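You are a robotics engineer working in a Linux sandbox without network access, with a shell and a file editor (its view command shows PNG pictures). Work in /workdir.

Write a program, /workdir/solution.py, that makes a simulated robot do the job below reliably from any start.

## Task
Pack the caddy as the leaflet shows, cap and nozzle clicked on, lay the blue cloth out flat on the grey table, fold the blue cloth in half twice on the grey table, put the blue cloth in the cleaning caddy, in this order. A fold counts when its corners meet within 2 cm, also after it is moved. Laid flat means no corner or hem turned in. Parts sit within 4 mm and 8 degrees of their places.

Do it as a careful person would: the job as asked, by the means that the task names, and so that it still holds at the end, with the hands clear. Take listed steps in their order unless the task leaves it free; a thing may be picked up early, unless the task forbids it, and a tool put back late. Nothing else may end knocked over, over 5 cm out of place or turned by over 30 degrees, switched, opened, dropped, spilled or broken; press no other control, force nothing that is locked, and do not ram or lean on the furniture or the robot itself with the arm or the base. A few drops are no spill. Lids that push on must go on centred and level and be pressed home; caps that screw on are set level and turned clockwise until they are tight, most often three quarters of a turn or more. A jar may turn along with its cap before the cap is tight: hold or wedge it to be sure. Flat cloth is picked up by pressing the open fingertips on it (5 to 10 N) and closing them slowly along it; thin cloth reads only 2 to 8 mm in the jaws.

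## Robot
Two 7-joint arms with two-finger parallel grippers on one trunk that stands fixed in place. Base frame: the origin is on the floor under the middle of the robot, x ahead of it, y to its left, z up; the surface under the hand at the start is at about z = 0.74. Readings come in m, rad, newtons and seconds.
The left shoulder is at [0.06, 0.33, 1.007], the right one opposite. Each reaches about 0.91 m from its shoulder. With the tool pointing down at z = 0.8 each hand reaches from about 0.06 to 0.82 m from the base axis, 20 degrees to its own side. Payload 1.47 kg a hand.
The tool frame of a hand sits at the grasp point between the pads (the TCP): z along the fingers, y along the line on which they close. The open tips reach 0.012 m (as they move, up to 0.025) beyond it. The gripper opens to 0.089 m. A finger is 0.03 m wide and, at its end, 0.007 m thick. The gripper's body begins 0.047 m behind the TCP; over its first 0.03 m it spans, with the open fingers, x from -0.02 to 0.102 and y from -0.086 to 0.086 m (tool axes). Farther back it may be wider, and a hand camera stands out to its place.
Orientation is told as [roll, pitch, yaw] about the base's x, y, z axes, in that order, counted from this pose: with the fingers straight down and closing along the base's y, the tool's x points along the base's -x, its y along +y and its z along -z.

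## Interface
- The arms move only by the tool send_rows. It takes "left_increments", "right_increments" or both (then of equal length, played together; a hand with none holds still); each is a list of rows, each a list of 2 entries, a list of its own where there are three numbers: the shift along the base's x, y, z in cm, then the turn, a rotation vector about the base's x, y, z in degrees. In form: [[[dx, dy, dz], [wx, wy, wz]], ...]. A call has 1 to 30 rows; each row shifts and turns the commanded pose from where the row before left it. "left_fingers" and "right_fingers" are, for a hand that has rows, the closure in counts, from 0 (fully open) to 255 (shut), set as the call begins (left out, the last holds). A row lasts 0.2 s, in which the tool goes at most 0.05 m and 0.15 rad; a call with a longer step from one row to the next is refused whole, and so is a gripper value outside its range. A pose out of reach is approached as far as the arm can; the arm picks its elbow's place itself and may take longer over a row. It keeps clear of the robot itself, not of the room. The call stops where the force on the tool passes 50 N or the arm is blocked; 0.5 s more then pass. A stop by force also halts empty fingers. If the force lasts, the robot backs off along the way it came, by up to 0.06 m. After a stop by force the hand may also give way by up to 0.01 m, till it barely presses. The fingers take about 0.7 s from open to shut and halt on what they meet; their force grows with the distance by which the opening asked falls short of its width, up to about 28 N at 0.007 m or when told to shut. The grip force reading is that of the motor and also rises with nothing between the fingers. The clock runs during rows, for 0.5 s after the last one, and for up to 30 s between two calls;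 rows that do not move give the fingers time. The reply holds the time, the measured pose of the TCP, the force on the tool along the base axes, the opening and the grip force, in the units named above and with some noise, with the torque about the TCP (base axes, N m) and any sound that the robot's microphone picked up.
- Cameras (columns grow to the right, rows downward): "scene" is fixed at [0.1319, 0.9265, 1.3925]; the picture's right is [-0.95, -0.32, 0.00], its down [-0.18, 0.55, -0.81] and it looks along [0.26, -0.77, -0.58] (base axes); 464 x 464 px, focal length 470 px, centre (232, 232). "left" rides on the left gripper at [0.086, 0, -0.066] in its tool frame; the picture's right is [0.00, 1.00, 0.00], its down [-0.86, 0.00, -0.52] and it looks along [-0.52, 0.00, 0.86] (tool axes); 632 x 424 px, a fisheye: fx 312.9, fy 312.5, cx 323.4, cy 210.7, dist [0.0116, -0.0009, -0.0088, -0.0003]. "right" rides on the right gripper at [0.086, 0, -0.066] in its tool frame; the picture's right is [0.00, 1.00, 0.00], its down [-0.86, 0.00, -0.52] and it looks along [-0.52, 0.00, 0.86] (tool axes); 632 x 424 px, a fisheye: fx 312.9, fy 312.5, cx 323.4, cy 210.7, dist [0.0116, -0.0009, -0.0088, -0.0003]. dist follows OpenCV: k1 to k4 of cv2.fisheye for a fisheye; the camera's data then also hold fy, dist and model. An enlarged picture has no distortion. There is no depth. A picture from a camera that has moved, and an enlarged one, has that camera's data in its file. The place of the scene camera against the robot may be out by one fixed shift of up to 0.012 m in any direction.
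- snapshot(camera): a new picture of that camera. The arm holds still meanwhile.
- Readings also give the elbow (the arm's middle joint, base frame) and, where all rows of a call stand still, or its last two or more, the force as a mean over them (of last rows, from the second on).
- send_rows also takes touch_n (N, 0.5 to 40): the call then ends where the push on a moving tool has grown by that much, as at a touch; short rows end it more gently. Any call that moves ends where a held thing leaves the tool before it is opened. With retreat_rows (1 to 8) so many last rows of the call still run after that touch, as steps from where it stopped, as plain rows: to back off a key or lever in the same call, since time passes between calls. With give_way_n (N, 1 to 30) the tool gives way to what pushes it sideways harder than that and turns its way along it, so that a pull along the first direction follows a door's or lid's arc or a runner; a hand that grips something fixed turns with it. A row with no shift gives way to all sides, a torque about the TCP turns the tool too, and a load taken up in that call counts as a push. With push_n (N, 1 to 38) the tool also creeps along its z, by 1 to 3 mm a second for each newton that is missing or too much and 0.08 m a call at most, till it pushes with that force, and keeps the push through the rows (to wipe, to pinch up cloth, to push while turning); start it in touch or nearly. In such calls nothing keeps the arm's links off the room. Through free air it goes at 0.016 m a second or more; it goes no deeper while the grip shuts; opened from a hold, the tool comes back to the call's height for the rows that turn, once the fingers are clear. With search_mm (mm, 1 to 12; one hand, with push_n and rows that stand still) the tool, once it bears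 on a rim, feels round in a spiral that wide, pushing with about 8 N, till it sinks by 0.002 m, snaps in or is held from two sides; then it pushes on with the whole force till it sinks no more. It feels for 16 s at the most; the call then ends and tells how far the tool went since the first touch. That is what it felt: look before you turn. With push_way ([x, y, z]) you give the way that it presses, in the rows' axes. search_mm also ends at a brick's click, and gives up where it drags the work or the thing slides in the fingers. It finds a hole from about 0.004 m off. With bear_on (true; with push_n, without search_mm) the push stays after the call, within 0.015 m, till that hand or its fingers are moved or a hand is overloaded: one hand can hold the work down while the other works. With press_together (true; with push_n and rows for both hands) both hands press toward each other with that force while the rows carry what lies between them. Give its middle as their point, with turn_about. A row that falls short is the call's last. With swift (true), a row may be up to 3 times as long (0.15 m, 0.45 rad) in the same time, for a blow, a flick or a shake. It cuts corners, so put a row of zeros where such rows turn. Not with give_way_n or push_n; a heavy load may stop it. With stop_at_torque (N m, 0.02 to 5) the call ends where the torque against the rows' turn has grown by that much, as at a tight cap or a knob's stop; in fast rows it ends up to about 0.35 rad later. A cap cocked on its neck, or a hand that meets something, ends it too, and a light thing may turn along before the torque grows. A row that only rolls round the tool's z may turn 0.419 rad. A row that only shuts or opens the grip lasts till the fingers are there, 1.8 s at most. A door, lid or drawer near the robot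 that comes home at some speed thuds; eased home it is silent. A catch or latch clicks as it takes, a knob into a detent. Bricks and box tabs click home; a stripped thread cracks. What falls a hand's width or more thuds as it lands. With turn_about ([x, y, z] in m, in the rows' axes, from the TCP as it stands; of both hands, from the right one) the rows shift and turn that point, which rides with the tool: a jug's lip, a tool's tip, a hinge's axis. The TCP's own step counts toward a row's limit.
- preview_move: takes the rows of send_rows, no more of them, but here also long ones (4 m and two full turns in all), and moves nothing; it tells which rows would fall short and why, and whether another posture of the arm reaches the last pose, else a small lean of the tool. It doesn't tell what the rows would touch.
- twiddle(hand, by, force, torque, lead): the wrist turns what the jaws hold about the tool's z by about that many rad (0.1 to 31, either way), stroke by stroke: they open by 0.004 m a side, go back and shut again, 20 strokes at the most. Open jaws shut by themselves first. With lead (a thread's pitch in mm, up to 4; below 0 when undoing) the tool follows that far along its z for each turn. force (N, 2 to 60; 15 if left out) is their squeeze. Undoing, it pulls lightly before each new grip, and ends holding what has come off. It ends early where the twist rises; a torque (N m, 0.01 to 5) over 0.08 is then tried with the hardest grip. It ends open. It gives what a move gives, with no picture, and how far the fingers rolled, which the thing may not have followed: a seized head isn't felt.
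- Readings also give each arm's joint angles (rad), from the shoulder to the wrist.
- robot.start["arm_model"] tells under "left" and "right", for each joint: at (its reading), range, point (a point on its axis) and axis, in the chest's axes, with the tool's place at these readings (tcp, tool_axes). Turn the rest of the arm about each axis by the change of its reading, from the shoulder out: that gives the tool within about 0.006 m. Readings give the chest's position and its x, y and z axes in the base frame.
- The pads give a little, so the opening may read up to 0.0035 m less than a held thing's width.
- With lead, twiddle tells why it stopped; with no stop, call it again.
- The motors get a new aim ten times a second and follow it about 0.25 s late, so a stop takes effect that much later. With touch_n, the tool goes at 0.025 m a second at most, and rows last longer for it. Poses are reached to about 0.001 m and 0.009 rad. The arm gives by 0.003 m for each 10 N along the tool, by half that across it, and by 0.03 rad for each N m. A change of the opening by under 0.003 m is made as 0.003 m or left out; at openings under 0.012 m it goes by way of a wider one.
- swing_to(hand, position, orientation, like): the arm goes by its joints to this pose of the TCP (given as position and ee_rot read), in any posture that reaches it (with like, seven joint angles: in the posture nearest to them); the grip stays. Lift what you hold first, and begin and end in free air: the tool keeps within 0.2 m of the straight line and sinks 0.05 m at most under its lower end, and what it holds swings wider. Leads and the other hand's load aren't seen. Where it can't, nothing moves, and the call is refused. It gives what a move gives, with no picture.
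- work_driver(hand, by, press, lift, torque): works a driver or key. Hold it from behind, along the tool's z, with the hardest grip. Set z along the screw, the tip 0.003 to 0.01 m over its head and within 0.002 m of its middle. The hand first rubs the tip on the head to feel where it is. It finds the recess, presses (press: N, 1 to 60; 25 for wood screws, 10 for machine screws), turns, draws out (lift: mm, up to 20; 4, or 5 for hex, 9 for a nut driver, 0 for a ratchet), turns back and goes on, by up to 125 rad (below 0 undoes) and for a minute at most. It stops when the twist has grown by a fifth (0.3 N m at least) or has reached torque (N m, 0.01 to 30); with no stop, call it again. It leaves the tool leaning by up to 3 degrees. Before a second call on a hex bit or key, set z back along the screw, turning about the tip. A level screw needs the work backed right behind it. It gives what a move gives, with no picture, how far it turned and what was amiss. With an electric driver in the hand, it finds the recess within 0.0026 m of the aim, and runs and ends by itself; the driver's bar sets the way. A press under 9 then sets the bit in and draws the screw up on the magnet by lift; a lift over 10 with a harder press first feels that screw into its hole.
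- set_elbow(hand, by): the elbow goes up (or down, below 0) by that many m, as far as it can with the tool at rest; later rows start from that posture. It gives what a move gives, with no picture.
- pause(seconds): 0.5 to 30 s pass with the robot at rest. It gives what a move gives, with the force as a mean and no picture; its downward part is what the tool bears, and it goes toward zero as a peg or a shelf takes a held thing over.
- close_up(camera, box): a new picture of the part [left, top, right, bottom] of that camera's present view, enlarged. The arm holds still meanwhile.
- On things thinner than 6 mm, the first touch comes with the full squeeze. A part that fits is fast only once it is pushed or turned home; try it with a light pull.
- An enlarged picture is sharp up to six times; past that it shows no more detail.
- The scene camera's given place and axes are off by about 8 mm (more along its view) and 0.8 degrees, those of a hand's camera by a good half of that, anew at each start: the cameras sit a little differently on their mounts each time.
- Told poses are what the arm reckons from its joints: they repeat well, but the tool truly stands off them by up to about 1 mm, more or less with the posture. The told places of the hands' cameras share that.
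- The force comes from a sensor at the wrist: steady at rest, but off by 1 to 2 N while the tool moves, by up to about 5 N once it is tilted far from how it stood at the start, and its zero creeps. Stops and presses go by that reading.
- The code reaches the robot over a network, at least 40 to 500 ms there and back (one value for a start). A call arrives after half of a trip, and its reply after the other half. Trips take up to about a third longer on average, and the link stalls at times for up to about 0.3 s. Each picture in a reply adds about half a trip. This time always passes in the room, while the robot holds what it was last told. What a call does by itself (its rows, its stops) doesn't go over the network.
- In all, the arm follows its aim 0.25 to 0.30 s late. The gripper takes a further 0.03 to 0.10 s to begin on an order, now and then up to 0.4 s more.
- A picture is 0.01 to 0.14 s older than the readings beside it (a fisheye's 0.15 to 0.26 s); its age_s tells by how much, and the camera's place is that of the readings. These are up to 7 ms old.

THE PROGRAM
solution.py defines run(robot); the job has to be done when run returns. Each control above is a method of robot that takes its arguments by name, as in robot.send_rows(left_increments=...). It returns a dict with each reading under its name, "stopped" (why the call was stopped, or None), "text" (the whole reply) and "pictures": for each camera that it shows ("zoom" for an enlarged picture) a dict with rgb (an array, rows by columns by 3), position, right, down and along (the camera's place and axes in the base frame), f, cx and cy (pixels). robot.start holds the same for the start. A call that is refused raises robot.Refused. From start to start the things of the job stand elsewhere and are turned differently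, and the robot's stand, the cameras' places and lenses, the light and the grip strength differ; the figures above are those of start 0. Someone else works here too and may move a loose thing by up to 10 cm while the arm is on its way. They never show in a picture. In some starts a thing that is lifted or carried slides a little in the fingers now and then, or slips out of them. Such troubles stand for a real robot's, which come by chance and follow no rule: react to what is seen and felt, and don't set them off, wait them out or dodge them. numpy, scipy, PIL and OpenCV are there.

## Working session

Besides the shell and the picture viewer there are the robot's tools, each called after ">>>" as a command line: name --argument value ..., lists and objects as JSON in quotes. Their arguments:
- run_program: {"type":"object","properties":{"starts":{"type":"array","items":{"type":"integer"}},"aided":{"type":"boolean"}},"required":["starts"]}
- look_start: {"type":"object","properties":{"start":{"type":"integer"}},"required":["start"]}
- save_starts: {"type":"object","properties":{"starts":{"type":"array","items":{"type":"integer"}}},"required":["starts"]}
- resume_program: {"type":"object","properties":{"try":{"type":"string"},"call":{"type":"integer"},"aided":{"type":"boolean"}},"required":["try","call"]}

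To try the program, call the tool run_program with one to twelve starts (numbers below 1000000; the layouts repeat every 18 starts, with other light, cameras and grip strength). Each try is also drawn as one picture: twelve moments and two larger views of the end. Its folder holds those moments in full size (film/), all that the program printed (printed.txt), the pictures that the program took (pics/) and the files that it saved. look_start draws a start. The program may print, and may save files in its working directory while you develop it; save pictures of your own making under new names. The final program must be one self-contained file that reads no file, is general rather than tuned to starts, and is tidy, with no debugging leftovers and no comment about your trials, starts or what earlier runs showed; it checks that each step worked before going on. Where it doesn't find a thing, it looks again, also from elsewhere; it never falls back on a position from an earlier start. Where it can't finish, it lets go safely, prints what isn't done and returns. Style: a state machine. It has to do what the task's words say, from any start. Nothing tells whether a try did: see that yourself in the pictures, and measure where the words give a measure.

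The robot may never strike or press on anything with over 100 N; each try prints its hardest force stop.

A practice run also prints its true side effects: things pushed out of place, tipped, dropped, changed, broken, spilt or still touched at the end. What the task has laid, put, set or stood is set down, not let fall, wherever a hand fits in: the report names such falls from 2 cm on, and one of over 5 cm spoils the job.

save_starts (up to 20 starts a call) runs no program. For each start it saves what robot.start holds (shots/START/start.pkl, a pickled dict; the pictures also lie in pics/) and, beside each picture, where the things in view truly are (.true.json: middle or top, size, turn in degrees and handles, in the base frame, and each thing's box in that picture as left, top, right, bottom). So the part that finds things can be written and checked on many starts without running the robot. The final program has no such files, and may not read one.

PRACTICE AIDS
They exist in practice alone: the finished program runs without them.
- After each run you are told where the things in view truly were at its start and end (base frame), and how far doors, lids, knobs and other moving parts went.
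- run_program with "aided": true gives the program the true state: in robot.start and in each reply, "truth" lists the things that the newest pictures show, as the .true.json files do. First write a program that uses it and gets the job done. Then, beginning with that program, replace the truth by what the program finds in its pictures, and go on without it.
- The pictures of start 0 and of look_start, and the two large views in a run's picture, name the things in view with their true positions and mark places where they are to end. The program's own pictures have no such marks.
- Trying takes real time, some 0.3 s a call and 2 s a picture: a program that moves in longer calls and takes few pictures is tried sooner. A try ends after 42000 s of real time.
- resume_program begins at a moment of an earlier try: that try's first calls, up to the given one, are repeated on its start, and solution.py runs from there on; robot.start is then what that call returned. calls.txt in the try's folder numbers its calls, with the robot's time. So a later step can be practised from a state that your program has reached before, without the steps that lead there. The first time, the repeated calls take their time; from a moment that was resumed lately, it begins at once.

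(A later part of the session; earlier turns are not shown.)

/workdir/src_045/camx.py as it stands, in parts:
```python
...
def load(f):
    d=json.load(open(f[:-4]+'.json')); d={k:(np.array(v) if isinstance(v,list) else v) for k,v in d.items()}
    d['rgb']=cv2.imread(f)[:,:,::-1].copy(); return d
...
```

```bash
cd /workdir && cat src/c_parts.py
```

```text
# ---------------------------------------------------------------- the parts

class Part:
    """A round part: its profile as (height, radius, colour up to the next ring) in mm, and how it can rest."""

    def __init__(self, name, profile, tilts, edge_image, fair_fit=0.42):
        self.name, self.tilts, self.edge_image, self.fair_fit = name, np.radians(tilts), edge_image, fair_fit
        self.heights, self.radii = np.array([ring[:2] for ring in profile]).T / 1000
        self.colours = [ring[2] for ring in profile[:-1]]
        self.edged = [colour not in (None, "white") for colour in self.colours]
        self.length, self.radius = self.heights.max(), self.radii.max()

    def radius_at(self, height):
        return float(np.interp(height, self.heights[1:-1], self.radii[1:-1]))

    def rise(self, axis):
        """The height of its middle over its lowest point."""
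        heights = (self.heights - self.length / 2) * axis[2] - self.radii * np.linalg.norm(axis[:2])
        return float(-heights.min())


def redness(view, inside):
    return view.rgb @ np.float32([0.5, -1, 0.5])


def greenness(view, inside):
    return -redness(view, inside)


def blackness(view, inside):
    """Falls from a black part to whatever is beside it, but no further from its shadow to the lit table."""
    light = view.rgb.max(2)
    own = np.median(light[inside]) if inside.any() else 0.3
    return -0.6 * np.log(np.clip(light, 0.05, 1.6 * own + 0.03))


def lack_of_blue(view, inside):
    return -view.rgb[..., 2]


SPRAY = Part("spray", [(0, 0, "green"), (0, 16, "green"), (2, 18, "green"), (37, 18, "white"), (70.5, 18.3, "green"),
                       (77, 18.3, "green"), (83, 13.5, "green"), (83, 11, "white"), (94.5, 11, "white"),
                       (94.5, 6.8, "white"), (107, 6.8, "white"), (107, 0, None)], (0, 90), greenness)
BLOWER = Part("blower", [(0, 0, "red"), (0, 17.3, "red"), (2.5, 20.3, "red"), (28, 20.3, "red"), (40, 25.2, "red"),
                         (60, 25.2, "red"), (66, 22.5, "red"), (82, 9.4, "red"), (85, 9.4, "red"), (85, 3.8, None),
                         (95, 3.8, None), (95, 0, None)], (0, 82.6), redness)
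CAP = Part("cap", [(0, 0, "green"), (0, 13.85, "green"), (28.3, 13.85, "green"), (30, 12.4, "green"), (30, 0, None)],
           (0, 90, 180), greenness)
NOZZLE = Part("nozzle", [(0, 0, "dark"), (0, 7.15, "dark"), (15, 7.15, "dark"), (45.8, 2, "dark"), (45.8, 0, None)],
              (100, 0), blackness, 0.55)
BRUSH = Part("brush", [(0, 0, None), (0, 8, None), (15, 8, "yellow"), (66, 8, None), (83, 8, "dark"),
                       (106, 12.1, "dark"), (114, 5.6, "dark"), (114, 0, None)], (0, 11, 88), lack_of_blue)
PARTS = (SPRAY, BRUSH, BLOWER, CAP, NOZZLE)


@dataclass
class Placed:
    """A part at a place: its middle, the direction of its top, and how well the picture bore that out."""
    part: Part
    centre: np.ndarray
    axis: np.ndarray
    score: float = 1.0

    def at(self, height):
        return self.centre + np.multiply.outer(np.asarray(height) - self.part.length / 2, self.axis)

    @property
    def tilt(self):
        return angle(self.axis, UP)

    @property
    def leans(self):
        """A slight lean towards the camera or away from it hardly shows, so it takes more to believe in one."""
        return 0.1 < self.tilt < 0.4

    def rings(self, count=20):
        first = unit(np.cross(self.axis, [0.13, 0.57, 0.81]))
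        turns = np.arange(count)[:, None] * 2 * np.pi / count
        spokes = np.cos(turns) * first + np.sin(turns) * np.cross(self.axis, first)
        return self.at(self.part.heights)[:, None] + self.part.radii[:, None, None] * spokes

    def moved(self, shift, rotation=np.eye(3)):
        return Placed(self.part, self.centre + shift, rotation @ self.axis, self.score)

    def stencil(self, eye, to_pixels, shape):
        """The number of the profile's section that shows in each pixel, from 1; 0 beside the part."""
        rings = np.int32(np.clip(to_pixels(self.rings()), -2000, 2000) * 16)
        heights = self.part.heights
        level = (eye - self.at(0)) @ self.axis
        image = np.zeros(shape, np.uint8)
        for i in np.argsort(-np.abs((heights[1:] + heights[:-1]) / 2 - level)):
            cv2.fillConvexPoly(image, cv2.convexHull(rings[i:i + 2].reshape(-1, 2)), int(i) + 1, shift=4)
        return image

    def cover(self, view):
        return self.stencil(view.origin, view.pixels, view.rgb.shape[:2]) > 0

    def outline(self, view, floor=0.0, hidden=False):
        """Points and normals of the coloured sections' silhouette, as far as it shows above that height."""
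        h, r = self.part.heights, self.part.radii
        level = (view.origin - self.at(0)) @ self.axis
        away = view.origin - self.at(level)
        facing, distance = unit(away), np.linalg.norm(away)
        faces = unit(np.c_[np.diff(h), -np.diff(r)])
        found = []
        for i, edged in enumerate(self.part.edged):
            count = int(np.hypot(h[i + 1] - h[i], r[i + 1] - r[i]) / 0.002)
            for s in (np.arange(count) + 0.5) / max(count, 1) if edged and faces[i, 0] > 0.1 else ():
                height, radius = h[i] + s * (h[i + 1] - h[i]), r[i] + s * (r[i + 1] - r[i])
                cosine = faces[i] @ (radius, height - level) / (faces[i, 0] * distance)
                if abs(cosine) < 1:
                    found += [(height, radius, side * np.arccos(cosine), *faces[i]) for side in (1, -1)]
            for phi in np.arange(0.5, int(3000 * r[i])) * 2 * np.pi / max(int(3000 * r[i]), 1) if i else ():
                sight = np.array([distance * np.cos(phi) - r[i], level - h[i]])
                if edged and self.part.edged[i - 1] and (faces[i - 1] @ sight) * (faces[i] @ sight) < 0:
                    normal = np.array([sight[1], -sight[0]])
                    found.append((h[i], r[i], phi, *(normal * np.sign(normal @ (faces[i - 1] + faces[i])))))
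        height, radius, phi, outwards, upwards = np.array(found).T
        spokes = np.outer(np.cos(phi), facing) + np.outer(np.sin(phi), np.cross(self.axis, facing))
        points = self.at(height) + radius[:, None] * spokes
        normals = unit(outwards[:, None] * spokes + np.outer(upwards, self.axis))
        free = view.sample(self.cover(view) | view.fingers | hidden, points + 2.5 * view.grain(self.centre) * normals) < 0.5
        return points[free & (points[:, 2] > floor)], normals[free & (points[:, 2] > floor)]


def resting(part, tilt, azimuth, support, view, point):
    """The part at rest in that way, with its middle on the line of sight to the point."""
    axis = np.cos(tilt) * UP + np.sin(tilt) * heading(azimuth)
    ray = point - view.origin
    return Placed(part, view.origin + ray * (support + part.rise(axis) - view.origin[2]) / ray[2], axis)


def ways_to_rest(part, supports):
    for tilt in part.tilts:
        yield from product((tilt,), np.arange(24) * np.pi / 12 if 0 < tilt < 3 else (0.0,), supports)


def match_shapes(part, view, evidence, seed, supports):
    """Every way for the part to rest near that point, scored by how it covers its colours; best first."""
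    cell, sight = part.length / 32, unit(seed - view.origin)
    across = unit(np.cross(sight, view.axes[1]))
    plane = np.array([across, np.cross(sight, across)])

    def to_cells(points):
        rays = points - view.origin
        return rays @ plane.T / (rays @ sight)[..., None] * np.linalg.norm(seed - view.origin) / cell + 32

    grid = seed + (np.dstack(np.meshgrid(np.arange(101), np.arange(101))) - 50) * cell @ plane
    unseen = np.nan_to_num(view.sample(view.fingers | (~view.on_table & (part is NOZZLE)), grid), nan=1.0)
    seen = {colour: np.nan_to_num(view.sample(image, grid)) for colour, image in evidence.items()}
    matches = []
    for tilt, azimuth, support in ways_to_rest(part, supports):
        sections = resting(part, tilt, azimuth, support, view, seed).stencil(view.origin, to_cells, (65, 65))
        around = cv2.dilate(np.uint8(sections > 0), np.ones((9, 9))) > 0
        score, area = 0.0, 1.0
        for colour in evidence:
            inside = np.array([False] + [own == colour for own in part.colours])[sections]
            score += cv2.matchTemplate(seen[colour], np.float32(inside * 2.0 - around), cv2.TM_CCORR)
            score += cv2.matchTemplate(unseen, np.float32(inside * 0.25), cv2.TM_CCORR)
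            area += inside.sum()
        _, best, _, (column, row) = cv2.minMaxLoc(score, np.uint8(around[50:13:-1, 50:13:-1]))
        placed = resting(part, tilt, azimuth, support, view, grid[row + 32, column + 32])
        matches.append(replace(placed, score=best / area))
    return sorted(matches, key=lambda placed: -placed.score)


def in_work_area(point):
    """On the table, and short of the leaflet and the basket."""
    x, y = point[:2]
    return NEAR_EDGE - 0.03 < x < (FAR_EDGE if y > -0.2 else 0.69) and abs(y) < 0.72


def spot(part, view, room, near=None):
    """Rough places of the part in a picture, each as its list of matches."""
    taken = view.fingers | room.hides(view, but=part)
    evidence = {colour: view.coloured(colour) & ~taken for colour in dict.fromkeys(part.colours[::-1]) if colour}
    width = max(1, int(min(0.25 * part.radius, 0.003) / view.grain(view.on_level(view.size / 2, TABLE))))
    seeds = []
    for colour in (colour for colour in evidence if colour != "white"):
        solid = cv2.morphologyEx(np.uint8(evidence[colour]), cv2.MORPH_OPEN, np.ones((width, width)))
        _, _, stats, middles = cv2.connectedComponentsWithStats(solid)
        for pixels, middle in zip(stats[1:, cv2.CC_STAT_AREA], middles[1:]):
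            for height in (0.02, 0.09) if part is SPRAY or part is BRUSH and colour == "dark" else (0.02,):
                seed = view.on_level(middle, TABLE + height)
                share = pixels * view.grain(seed) ** 2 / (part.radius * min(part.length, 4 * part.radius))
                close = near is None or np.linalg.norm((seed - near)[:2]) < 0.14
                if close and 0.15 < share < 6 and in_work_area(seed):
                    seeds.append((abs(np.log(share / 1.3)) + (colour == "dark"), seed))
    seeds = [seed for _, seed in sorted(seeds, key=lambda pair: pair[0])[:8]]
    places = [match_shapes(part, view, evidence, seed, room.supports(seed, 0.05)) for seed in seeds]
    places = [[placed for placed in matches if in_work_area(placed.centre) and room.bears(placed, 0.012)]
              for matches in places]
    return [matches for matches in places if matches and matches[0].score > 0.3]


def merit(placed):
    """A rough match's score, made up for what the parts of several colours lose by them."""
    return placed.score * (1.65 if placed.part in (SPRAY, BRUSH) else 1.0)


def sightings(parts, view, room, near=None):
    """Rough places of these parts, the likeliest first; none overlaps a better one of its own part, or another's best."""
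    kept, claims = [], []
    for matches in sorted((m for part in parts for m in spot(part, view, room, near)), key=lambda m: -merit(m[0])):
        part, cover = matches[0].part, matches[0].cover(view)
        if all((cover & claim).sum() < 0.35 * min(cover.sum(), claim.sum()) for claim, only in claims if only in (None, part)):
            claims.append((cover, part if any(known[0].part is part for known in kept) else None))
            kept.append(matches)
    return kept


def ruled_out(placed, view, seen):
    """Whether the close view that shows the seen part has no room for that other one, or shows its place bare."""
    spine, other_spine = (p.at(np.linspace(0.15, 0.85, 9) * p.part.length) for p in (placed, seen))
    if np.linalg.norm(spine[:, None] - other_spine, axis=-1).min() < 0.6 * (placed.part.radius + seen.part.radius):
        return True
    shown = view.sample(view.fingers | seen.cover(view), spine) < 0.5
    own = np.any([view.coloured(colour) for colour in set(placed.part.colours) - {None}], axis=0)
    width = int(0.016 / view.grain(placed.centre))
    return shown.all() and not (view.sample(cv2.dilate(np.uint8(own), np.ones((width, width))), spine) > 0.5).any()


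def settle(placed, view, plane=np.eye(3), step=0.0):
    """Slides and turns a roughly placed part in a plane, to where most of its outline meets some edge."""
    points, normals = placed.outline(view)
    if len(points) < 12:
        return placed
    image, every = placed.part.edge_image(view, placed.cover(view)), len(points) // 45 + 1
    step = max(view.grain(placed.centre), placed.part.length / 100, step)
    shifts = step * np.array(list(product(range(-9, 10), repeat=2))) @ plane[:2]
    best = (0.0, placed)
    for yaw in np.radians(range(-14, 15, 2)) if abs(placed.axis @ plane[2]) < 0.9 else (0.0,):
        R = turn(yaw * plane[2])
        tried = placed.centre + (points[::every] - placed.centre) @ R.T + shifts[:, None]
        across = 0.8 * step * normals[::every] @ R.T
        fall = np.nan_to_num(view.sample(image, tried - across) - view.sample(image, tried + across))
        scores = np.sqrt(np.clip(np.maximum(fall, -0.5 * fall), 0, 0.15)).mean(1)
        if scores.max() > best[0]:
            best = (scores.max(), placed.moved(shifts[scores.argmax()], R))
    return best[1]


def fit_outline(start, view, shifts, turns, farthest=0.004, **shown):
    """Moves a placed part onto its edges. The priors hold it to its start: each row is a direction over its spread."""
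    placed, image = start, start.part.edge_image(view, start.cover(view))
    for reach in np.geomspace(farthest, 0.0009, 5 if farthest > 0.002 else 3):
        reach = max(reach, 2.5 * view.grain(start.centre))
        points, normals = placed.outline(view, **shown)
        if len(points) < 12:
            return replace(start, score=0.0)
        leans = np.cross(placed.axis, turns)
        prior_rows = np.r_[np.c_[shifts, 0 * shifts], np.c_[0 * leans, leans], np.eye(6) * np.repeat([30, 1], 3)]
        prior_misses = np.r_[shifts @ (start.centre - placed.centre), turns @ (start.axis - placed.axis), [0] * 6]
        equations = edge_equations(view, image, points, normals, placed.centre, reach, 0.03)
        step, met = robust_solution(*equations, reach / 6, prior_rows, prior_misses)
        placed = replace(placed.moved(step[:3], turn(step[3:])), score=met)
    return placed


def fit_resting(start, view):
    level = np.eye(3)[:2] if abs(start.axis[2]) > 0.99 else UP[None]
    return fit_outline(settle(start, view), view, UP[None] / 0.0002, level / 0.004, start.part.length / 40)


def by_edges(expected, view):
    """Rough matches close to where the part is expected, found by its edges where light or shadow blurs its colours."""
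    colour = expected.part.colours[2]
    own = np.array([False] + [section == colour for section in expected.part.colours])
    axes = (expected.axis, expected.axis * [-1, -1, 1]) if abs(expected.axis[2]) < 0.5 else (expected.axis,)
    matches = [settle(replace(expected, axis=axis, score=0.45), view, step=0.0015) for axis in axes]
    covers = [own[placed.stencil(view.origin, view.pixels, view.rgb.shape[:2])] for placed in matches]
    return [placed for placed, cover in zip(matches, covers) if view.coloured(colour)[cover].sum() > 0.35 * cover.sum()]


def shows_shoulder(bottle, view):
    """Whether the picture has the bottle's colour where its shoulder should be."""
    ring = bottle.at(0.076) + 0.85 * bottle.part.radius_at(0.076) * SPOKES
    return np.mean(view.sample(view.coloured(bottle.part.colours[0]), ring) > 0.5) > 0.25


def open_end_shows(cap, view):
    """Whether the end of the cap that faces the camera is the hollow one; None where it is seen edge on."""
    facing = unit(view.origin - cap.centre) @ cap.axis
    if abs(facing) < 0.25:
        return None
    end = cap.at(CAP.length * (facing > 0))
    spokes = unit(cap.rings(48)[1] - cap.at(0))
    rim, bore = view.sample(view.rgb[..., 1], end + np.array([0.0127, 0.0108])[:, None, None] * spokes)
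    inner = view.sample(view.rgb[..., 1], end + np.linspace(0.002, 0.0108, 6)[:, None, None] * spokes)
    return bool(np.nanpercentile(inner, 85) > 1.3 * np.nanpercentile(inner, 10) and
                np.nanpercentile(bore / rim, 25) < 0.85)


def propped_up(placed, view, room):
    """A lying part with its top end lifted on to the board, if that is where the end appears."""
    part = placed.part
    heights = np.array([[TABLE + part.radii[1]], [BOARD_TOP + part.radii[-2]]])
    foot, tip = view.on_level(view.pixels(placed.at([0, part.length])), heights)
    floors = look_up(room.floors(), np.array([foot, tip]))
    if abs(placed.axis[2]) > 0.3 or not np.allclose(floors, [TABLE, BOARD_TOP]):
        return replace(placed, score=0.0)
    return fit_resting(Placed(part, (foot + tip) / 2, unit(tip - foot)), view)


def pin_down(matches, view, room):
    """The exact place of a part from its rough matches."""
    kinds = {}
    for placed in matches:
        forward = placed.axis[:2] @ matches[0].axis[:2] >= 0
        kinds.setdefault((round(placed.tilt, 2), round(placed.centre[2], 3), forward), placed)
    fits = [fit_resting(placed, view) for placed in kinds.values() if placed.score > matches[0].score - 0.35]
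    best = max(fits, key=lambda placed: placed.score + 0.3 * room.bears(placed, 0.003) - 0.22 * placed.leans)
    propped = propped_up(best, view, room)
    if propped.score > max(best.score - 0.03, 0.4):
        return propped
    if best.score < 0.45:
        loose = fit_outline(best, view, UP[None] / 0.01, np.eye(3) / 0.3)
        best = replace(loose, score=loose.score - 0.15) if loose.score > best.score + 0.2 else best
    if best.part is CAP:
        hollow = open_end_shows(best, view)
        if hollow is not None and hollow == ((view.origin - best.centre) @ best.axis > 0):
            best = replace(fit_resting(replace(best, axis=-best.axis), view), score=best.score)
    return best


# ---------------------------------------------------------------- the caddy and the board

class Slab:
    """A flat wooden thing, in its own frame: its outline, its pockets, its round holes and its pegs."""

    def __init__(self, top, colour, outline, pockets=(), holes=(), pegs=()):
        self.top, self.colour, self.outline = top, colour, self.corners(*outline)
        self.pockets, self.holes, self.pegs = [self.corners(*pocket) for pocket in pockets], holes, pegs
        points, outward = [], []
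        for corners, way in [(self.outline, 1)] + [(pocket, -1) for pocket in self.pockets]:
            for a, b in zip(corners, np.roll(corners, -1, 0)):
                shares = np.linspace(0.05, 0.95, int(np.linalg.norm(b - a) / 0.012) + 4)
                points += list(a + shares[:, None] * (b - a))
                outward += [way * unit(np.cross(b - a, UP))] * len(shares)
        for x, y, radius in holes if pockets else ():
            points += list([x, y, 0] + radius * SPOKES)
            outward += list(-SPOKES)
        self.edge_points, self.edge_outward = np.array(points), np.array(outward)

    @staticmethod
    def corners(left, near, right, far):
        return np.array([[left, near, 0], [right, near, 0], [right, far, 0], [left, far, 0]])


SPOKES = np.array([heading(a) for a in np.arange(20) * np.pi / 10])
HOLES = {SPRAY: (-0.085, 0.118, 0.0195), BRUSH: (0.0, 0.118, 0.0091), BLOWER: (0.085, 0.118, 0.0215)}
CADDY = Slab(CADDY_TOP, "tan", (-0.123, -0.155, 0.123, 0.155), [(-0.118, -0.15, 0.118, 0.078)], HOLES.values())
BOARD = Slab(BOARD_TOP, "wood", (-0.04, -0.16, 0.04, 0.16), holes=[(0, 0, 0.009)], pegs=[(0, 0.06, 0), (0, -0.06, 0)])


@dataclass
class Laid:
    """A slab on the table, by the middle of its top and its turn, and how well the picture bore that out."""
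    slab: Slab
    centre: np.ndarray
    yaw: float
    score: float = 1.0

    def place(self, own):
        return self.centre + np.asarray(own, float) @ turn(self.yaw * UP).T

    def own(self, point):
        return (np.asarray(point, float) - self.centre) @ turn(self.yaw * UP)


def wood_image(view):
    return view.rgb @ np.float32([0.8, 0.4, -0.5])


def spot_slab(slab, view, room):
    """A slab's rough place: its edges are tried at every turn round the patch that best fills its outline."""
    cell = 0.004
    grid = np.dstack([*np.meshgrid(np.arange(0.0, 1.0, cell), np.arange(-0.95, 0.75, cell)), np.zeros((425, 250))])
    grid += slab.top * UP
    wood = np.nan_to_num(view.sample(view.coloured(slab.colour) & ~view.fingers, grid))
    for laid in (laid for known, laid in room.slabs.items() if known is not slab):
        wood[(np.abs(laid.own(grid)) < laid.slab.outline[2] + 0.01)[..., :2].all(-1)] = 0
    filled = 0.0
    for yaw in np.arange(18) * np.pi / 18:
        corners = Laid(slab, np.zeros(3), yaw).place(slab.outline)[:, :2] / cell + 55
        inside = cv2.fillConvexPoly(np.zeros((111, 111), np.float32), np.int32(corners), 1)
        filled = np.maximum(filled, cv2.filter2D(wood, -1, 2 * inside - cv2.dilate(inside, np.ones((19, 19)))))
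    filled[(grid[..., 0] < NEAR_EDGE) | (grid[..., 0] > FAR_EDGE) | (np.abs(grid[..., 1]) > 0.62)] = 0
    image = view.sample(wood_image(view), grid)
    slopes = [np.clip(np.nan_to_num(cv2.Sobel(image, cv2.CV_32F, *order)), -0.8, 0.8) for order in ((1, 0), (0, 1))]
    shifts = np.array(list(product(range(-11, 12), repeat=2)))
    best = Laid(slab, grid[0, 0], 0.0, 0.0)
    while best.score < 0.5 and filled.max() > 0.1 * inside.sum():
        seed = grid[np.unravel_index(filled.argmax(), filled.shape)]
        filled[np.linalg.norm(grid - seed, axis=-1) < 0.2] = 0
        for yaw in np.arange(180) * np.pi / 90:
            cells = np.rint((Laid(slab, seed, yaw).place(slab.edge_points) - grid[0, 0])[:, :2] / cell).astype(int)
            columns, rows = np.clip(cells + shifts[:, None], 0, np.array(image.shape[::-1]) - 1).transpose(2, 0, 1)
            normals = slab.edge_outward @ turn(yaw * UP).T
            scores = -(slopes[0][rows, columns] * normals[:, 0] + slopes[1][rows, columns] * normals[:, 1]).mean(1)
            if scores.max() > best.score:
                best = Laid(slab, seed + np.r_[shifts[scores.argmax()] * cell, 0], yaw, scores.max())
    return best


def fit_slab(laid, view, hidden):
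    """Moves a slab onto its edges; the score is the share of those in view that are met."""
    slab, image = laid.slab, wood_image(view)
    for reach in (0.005, 0.004, 0.0025, 0.0015, 0.001):
        reach = max(reach, 2 * view.grain(laid.centre))
        shown = view.sample(hidden | view.fingers, laid.place(slab.edge_points)) < 0.5
        if shown.sum() < 12:
            return replace(laid, score=0.0)
        points, outward = laid.place(slab.edge_points[shown]), slab.edge_outward[shown] @ turn(laid.yaw * UP).T
        normals = across_view(view, points, np.cross(UP, outward), outward)
        rows, misses, trust = edge_equations(view, image, points, normals, laid.centre, reach, 0.03)
        spread = np.array([0.01, 0.01, 0.0003, 0.05])
        step, met = robust_solution(rows[:, [0, 1, 2, 5]], misses, trust, reach / 5, np.diag(1 / spread),
                                    np.array([0, 0, slab.top - laid.centre[2], 0]) / spread)
        laid = Laid(slab, laid.centre + step[:3], laid.yaw + step[3], met)
    return laid
```

```bash
cd /workdir && cat t/vs.py t/bru.py t/ld.py; python t/vs.py 3 500 047_start55:37,40,41,46,54,56
```

```text
exec(open('/workdir/t/ld.py').read())
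# vs.py cols size run:n,n ...
cols,size=int(sys.argv[1]),int(sys.argv[2]); ims=[]
for a in sys.argv[3:]:
    run,ns=a.split(':'); V=views(run); keys=sorted(V)
    for n in ns.split(','):
        n=int(n); n=keys[n] if n<0 else n
        if n not in V: print('no',n,keys); continue
        v,T=V[n]; im=plain(v,size); k=size/max(v.size)
        for i,c in enumerate(T.get('blue cloth',{}).get('own_corners',[])):
            q=v.pixels(c)*k; cv2.circle(im,(int(q[0]),int(q[1])),2,(0,0,255),-1); cv2.putText(im,str(i),(int(q[0])+3,int(q[1])-3),0,.4,(0,255,255))
        ims.append(label(im,run[4:].replace('start','')+':%d'%n))
tile(ims,cols)
exec(open('/workdir/t/ld.py').read())
import time,re
for run in sys.argv[1:]:
    try: V=views(run)
    except Exception as e: print(run,'no pics'); continue
    room=Room([np.array([.06,.33,1]),np.array([.06,-.33,1])]); L=open(f'runs/{run}/log.txt').read()
    for m in re.finditer(r'see brush s(\S+) .*?ERR(\[.*?\]).*?\n(?:.*\n)*?#(\d+)',L):
        n=int(m.group(3))
        if n not in V: continue
        v,T=V[n]; b=T.get('parts board'); t=T.get('keyboard brush')
        if not b or not t: continue
        room.slabs[BOARD]=Laid(BOARD,at_height(b['centre'],BOARD_TOP),np.radians(b['yaw']))
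        exp=Placed(BRUSH,at_height(b['centre'],.802)+[.002,-.002,0],UP,.48)
        leads=[m for m in sightings({BRUSH},v,room,exp.centre)]; leads=leads[:3]+[by_edges(exp,v)]
        P=sorted([(pin_down(m,v,room),m[0].score,np.degrees(m[0].tilt)) for m in leads if m],key=lambda a:-a[0].score-1.5*a[1]+2.5*min(.1,np.linalg.norm(a[0].centre-exp.centre)))
        print(run,n,'T',t['tilt'],'old',m.group(1),m.group(2),*['[fit %.2f rough %.2f/%d t%.1f err %s]'%(p.score,s,k,np.degrees(p.tilt),np.round(1000*(p.centre-t['centre']),1)) for p,s,k in P[:2]])
import sys,glob,json,pickle,os,time
for _f in sorted(glob.glob('/workdir/src/[a-f]_*.py')):
    if 'old' not in _f: exec(compile(open(_f).read(),_f,'exec'))
np.set_printoptions(precision=4,suppress=True,linewidth=200)
def shots(run):
    calls=[]; last=None
    for c in pickle.load(open(f'/workdir/runs/{run}/calls.pkl','rb')):
        if 'left_position' in c[3]: last=c[3]
        if c[1] in('snapshot','close_up'): calls.append((c[0],c[1],c[2],{**(last or {}),**c[3]}))
    files=[f for f in sorted(glob.glob(f'/workdir/runs/{run}/pics/*.png'),key=lambda f:int(os.path.basename(f).split('_')[0])) if not os.path.basename(f).startswith('000_')]
    out=[]
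    for c,f in zip(calls,files):
        d=json.load(open(f[:-4]+'.json')); d['rgb']=cv2.imread(f)[:,:,::-1].copy(); h=c[2]['camera']; r=c[3]
        pose=None if h=='scene' else (np.array(r[h+'_position']),Rotation.from_euler('xyz',r[h+'_ee_rot']).as_matrix()@TOOL_DOWN)
        out.append(dict(pic=d,hand=h,pose=pose,file=f,reading=r,n=c[0],args=c[2]))
    return out
def sample(img,px):
    px=np.asarray(px,np.float32); sh=px.shape[:-1]; p=px.reshape(-1,sh[-1],2)
    return cv2.remap(img,p[...,0],p[...,1],cv2.INTER_LINEAR,borderMode=cv2.BORDER_REPLICATE).reshape(sh+img.shape[2:])
CAM=np.array([.0864,0,-.066])
def corrected(s,m):
    v=View(s['pic']); R=s['pose'][1]; v.origin=v.origin+R@m[:3]; v.axes=v.axes@turn(R@m[3:6]).T
    if len(m)>6: v.focal=v.focal*(1+m[6])
    return v

def calibrated(run,cache={}):
    S=shots(run); out={}
    for h in HANDS:
        own=[s for s in S if s['hand']==h]; grey=table_grey(View(own[0]['pic']))
        m0=rough_mount(View(own[0]['pic'],own[0]['pose'],grey=grey)); m,met=fine_mount([s['pic'] for s in own[3:5]],own[3]['pose'],m0,grey); out[h]=(m0,m,met,grey)
        for s in own: s['view']=View(s['pic'],s['pose'],m,grey)
    return S,out
NAMES=['screen spray','air blower','spray cap','blower nozzle','keyboard brush']
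def partviews(S):
    out={n:[] for n in NAMES}; k=-1
    for s in S[10:]:
        if s['hand']=='right': k+=1
        else: out[NAMES[k]].append(s)
    return out
def load20(st):
    f=f'/workdir/t/c{st}.pkl'; S=shots(f'020_start{st}')
    if not os.path.exists(f): pickle.dump(calibrated(f'020_start{st}')[1],open(f,'wb'))
    o=pickle.load(open(f,'rb'))
    for s in S: s['view']=View(s['pic'],s['pose'],o[s['hand']][1],o[s['hand']][3])
    return S,pickle.load(open(f'/workdir/runs/020_start{st}/T.pkl','rb'))
PN=dict(zip(NAMES,(SPRAY,BLOWER,CAP,NOZZLE,BRUSH)))
def overlay(v,p,size=500,margin=25):
    im=np.uint8(np.clip(v.rgb*140,0,255))[:,:,::-1].copy(); P,N=p.outline(v); off,fall=edge_offsets(v,p.part.edge_image(v,p.cover(v)),P,N,.0015)
    px=v.pixels(P); a=v.pixels(p.rings()).reshape(-1,2); lo,hi=a.min(0)-margin,a.max(0)+margin; w=(hi-lo).max(); lo=(lo+hi)/2-w/2; k=size/w
    im=cv2.warpAffine(im,np.float32([[k,0,-lo[0]*k],[0,k,-lo[1]*k]]),(size,size))
    for q,o,f in zip(px,off,fall): cv2.circle(im,tuple(np.int32((q-lo)*k+.5)),1,(255,255,255) if abs(o)<.0003 and f>.05 else (255,0,255) if f>.05 else (255,128,0),-1)
    return im
def tile(ims,cols,f='/workdir/v/a.png'):
    ims=ims+[0*ims[0]]*(-len(ims)%cols); cv2.imwrite(f,np.vstack([np.hstack(ims[i:i+cols]) for i in range(0,len(ims),cols)]))
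def views(run):
    """call number -> (View, truth dict)"""
    V=pickle.load(open(f'/workdir/runs/{run}/views.pkl','rb')); S={s['n']:s for s in shots(run)}; out={}
    for n,h,tool,gap,m,g,T in V:
        v=View(S[n]['pic'],tool,m,g,gap); v.file=S[n]['file']; v.hand=h; out[n]=(v,{t['name']:t for t in (T or []) if 'centre' in t})
    return out
def plain(v,size=400):
    im=np.uint8(np.clip(v.rgb*140,0,255))[:,:,::-1].copy(); k=size/max(im.shape[:2]); im=cv2.resize(im,None,fx=k,fy=k,interpolation=cv2.INTER_AREA)
    return cv2.copyMakeBorder(im,0,size-im.shape[0],0,size-im.shape[1],cv2.BORDER_CONSTANT)
def label(im,t): cv2.putText(im,str(t),(3,14),0,.5,(0,0,0),3); cv2.putText(im,str(t),(3,14),0,.5,(255,255,255),1); return im
no 37 [9, 10, 13, 25, 30, 36, 38, 41, 46, 54, 56, 57, 59, 61, 62, 64, 66, 67, 71, 75, 76, 80, 82, 83, 84, 85, 87, 93, 94, 95, 96, 98, 104, 105, 106, 107, 109, 110, 119, 120, 122, 123, 130, 131, 135, 136, 138, 145, 150, 151, 154, 157, 159, 167, 173, 179]
no 40 [9, 10, 13, 25, 30, 36, 38, 41, 46, 54, 56, 57, 59, 61, 62, 64, 66, 67, 71, 75, 76, 80, 82, 83, 84, 85, 87, 93, 94, 95, 96, 98, 104, 105, 106, 107, 109, 110, 119, 120, 122, 123, 130, 131, 135, 136, 138, 145, 150, 151, 154, 157, 159, 167, 173, 179]
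```

```bash
cd /workdir && python t/vs.py 3 520 047_start55:38,41,46,54,56,59; grep -n "FIND_PART brush\|CARRY_PART spray\|REACH_FOR_PART spray\|see spray\|plan " runs/047_start55/log.txt | head -12 | cut -c1-200; python - <<'E'
import pickle,numpy as np
C=pickle.load(open('runs/047_start55/calls.pkl','rb'))
for c in C[:50]:
    T={t['name']:t for t in c[3].get('truth',[]) if 'centre' in t}
    print(c[0],c[1],*[(k[:9],T[k]['centre'],T[k].get('tilt')) for k in('keyboard brush','parts board') if k in T])
E
```

```text
9:#10 t=10.6 real=74 REACH_FOR_PART spray | l [0.3795 0.3294 1.0586] gap 88.9
10:      plan left g70/52 1.49: az90 ln-20 c0.07 o56 > az255 ln70 c0.36 o56 @0.59,-0.13
11:      see spray s0.65 [0.6115 0.4608 0.7583] t90.0 ERR[-0.5 -1.2 -0.7] T90
12:      plan left g70/52 1.35: az93 ln-20 c0.07 o56 > az255 ln70 c0.36 o56 @0.59,-0.13
14:#16 t=39.1 real=105 CARRY_PART spray | l [0.6116 0.4642 0.7715] gap 35.7
18:#22 t=53.5 real=129 REACH_FOR_PART spray | l [ 0.6112 -0.0611  0.8284] gap 56.2
19:      plan right g0/66 0.19: az15 ln0 c0.00 o56 > az360 ln0 c0.00 o56 FINAL
20:      see spray s0.47 [ 0.594  -0.1314  0.7935] t0.0 ERR[1.  0.6 0.5] T0
21:      plan right g0/66 0.09: az29 ln0 c0.00 o56 > az15 ln0 c0.00 o56 FINAL
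23:#28 t=71.3 real=150 CARRY_PART spray | r [ 0.5943 -0.131   0.8205] gap 35.7
34:#36 t=83.5 real=170 FIND_PART brush | r [ 0.5982 -0.3462  0.9003] gap 88.9
38:      plan right g38/54 0.91: az104 ln38 c0.42 o36 > az75 ln38 c0.13 o36 FINAL
1 send_rows ('keyboard ', [0.486, 0.341, 0.802], 0) ('parts boa', [0.486, 0.341, 0.753], 0)
2 snapshot ('keyboard ', [0.486, 0.341, 0.802], 0) ('parts boa', [0.486, 0.341, 0.753], 0)
3 close_up ('keyboard ', [0.486, 0.341, 0.802], 0) ('parts boa', [0.486, 0.341, 0.753], 0)
4 close_up ('keyboard ', [0.486, 0.341, 0.802], 0) ('parts boa', [0.486, 0.341, 0.753], 0)
5 snapshot ('keyboard ', [0.486, 0.341, 0.802], 0) ('parts boa', [0.486, 0.341, 0.753], 0)
6 close_up ('keyboard ', [0.486, 0.341, 0.802], 0) ('parts boa', [0.486, 0.341, 0.753], 0)
7 close_up ('keyboard ', [0.486, 0.341, 0.802], 0) ('parts boa', [0.486, 0.341, 0.753], 0)
8 send_rows ('keyboard ', [0.486, 0.341, 0.802], 0) ('parts boa', [0.486, 0.341, 0.753], 0)
9 snapshot ('keyboard ', [0.486, 0.341, 0.802], 0) ('parts boa', [0.486, 0.341, 0.753], 0)
10 snapshot ('keyboard ', [0.486, 0.341, 0.802], 0) ('parts boa', [0.486, 0.341, 0.753], 0)
11 send_rows ('keyboard ', [0.486, 0.341, 0.802], 0) ('parts boa', [0.486, 0.341, 0.753], 0)
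12 send_rows ('keyboard ', [0.486, 0.341, 0.802], 0) ('parts boa', [0.486, 0.341, 0.753], 0)
13 close_up ('keyboard ', [0.486, 0.341, 0.802], 0) ('parts boa', [0.486, 0.341, 0.753], 0)
14 send_rows ('keyboard ', [0.486, 0.341, 0.802], 0) ('parts boa', [0.486, 0.341, 0.753], 0)
15 send_rows ('keyboard ', [0.486, 0.341, 0.802], 0) ('parts boa', [0.486, 0.341, 0.753], 0)
16 send_rows ('keyboard ', [0.486, 0.341, 0.802], 0) ('parts boa', [0.486, 0.341, 0.753], 0)
17 send_rows ('keyboard ', [0.486, 0.341, 0.802], 0) ('parts boa', [0.486, 0.341, 0.753], 0)
18 send_rows ('keyboard ', [0.486, 0.341, 0.802], 0)
19 send_rows ('keyboard ', [0.486, 0.341, 0.802], 0)
20 send_rows ('keyboard ', [0.486, 0.341, 0.802], 0)
21 send_rows ('keyboard ', [0.486, 0.341, 0.802], 0)
22 send_rows ('keyboard ', [0.486, 0.341, 0.802], 0) ('parts boa', [0.486, 0.341, 0.753], 0)
23 send_rows ('keyboard ', [0.486, 0.341, 0.802], 0)
24 send_rows ('keyboard ', [0.486, 0.341, 0.802], 0)
25 close_up ('keyboard ', [0.486, 0.341, 0.802], 0)
26 send_rows ('keyboard ', [0.486, 0.341, 0.802], 0)
27 send_rows ('keyboard ', [0.486, 0.341, 0.802], 0)
28 send_rows ('keyboard ', [0.486, 0.341, 0.802], 0)
29 send_rows ('keyboard ', [0.486, 0.341, 0.802], 0)
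30 close_up ('keyboard ', [0.486, 0.341, 0.802], 0)
31 send_rows ('keyboard ', [0.486, 0.341, 0.802], 0)
32 send_rows ('keyboard ', [0.486, 0.341, 0.802], 0)
33 send_rows ('keyboard ', [0.486, 0.341, 0.802], 0)
34 send_rows ('keyboard ', [0.486, 0.341, 0.802], 0)
35 send_rows ('keyboard ', [0.486, 0.341, 0.802], 0)
36 close_up ('keyboard ', [0.486, 0.341, 0.802], 0)
37 send_rows ('keyboard ', [0.486, 0.341, 0.802], 0) ('parts boa', [0.486, 0.341, 0.753], 0)
38 snapshot ('keyboard ', [0.486, 0.341, 0.802], 0) ('parts boa', [0.486, 0.341, 0.753], 0)
39 send_rows ('keyboard ', [0.486, 0.341, 0.802], 0)
40 send_rows ('keyboard ', [0.486, 0.341, 0.802], 0) ('parts boa', [0.486, 0.341, 0.753], 0)
41 close_up ('keyboard ', [0.486, 0.341, 0.802], 0) ('parts boa', [0.486, 0.341, 0.753], 0)
42 send_rows ('keyboard ', [0.486, 0.341, 0.802], 0) ('parts boa', [0.486, 0.341, 0.753], 0)
43 send_rows ('keyboard ', [0.496, 0.354, 0.801], 18) ('parts boa', [0.486, 0.341, 0.753], 0)
44 send_rows ('keyboard ', [0.493, 0.355, 0.803], 19) ('parts boa', [0.506, 0.347, 0.753], 0)
45 send_rows ('keyboard ', [0.512, -0.431, 0.898], 21)
46 close_up ('keyboard ', [0.513, -0.43, 0.898], 21)
47 send_rows ('keyboard ', [0.541, -0.401, 0.832], 20)
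48 send_rows ('keyboard ', [0.541, -0.402, 0.825], 20)
49 send_rows ('keyboard ', [0.542, -0.397, 0.818], 21)
50 send_rows ('keyboard ', [0.542, -0.397, 0.818], 21)
```

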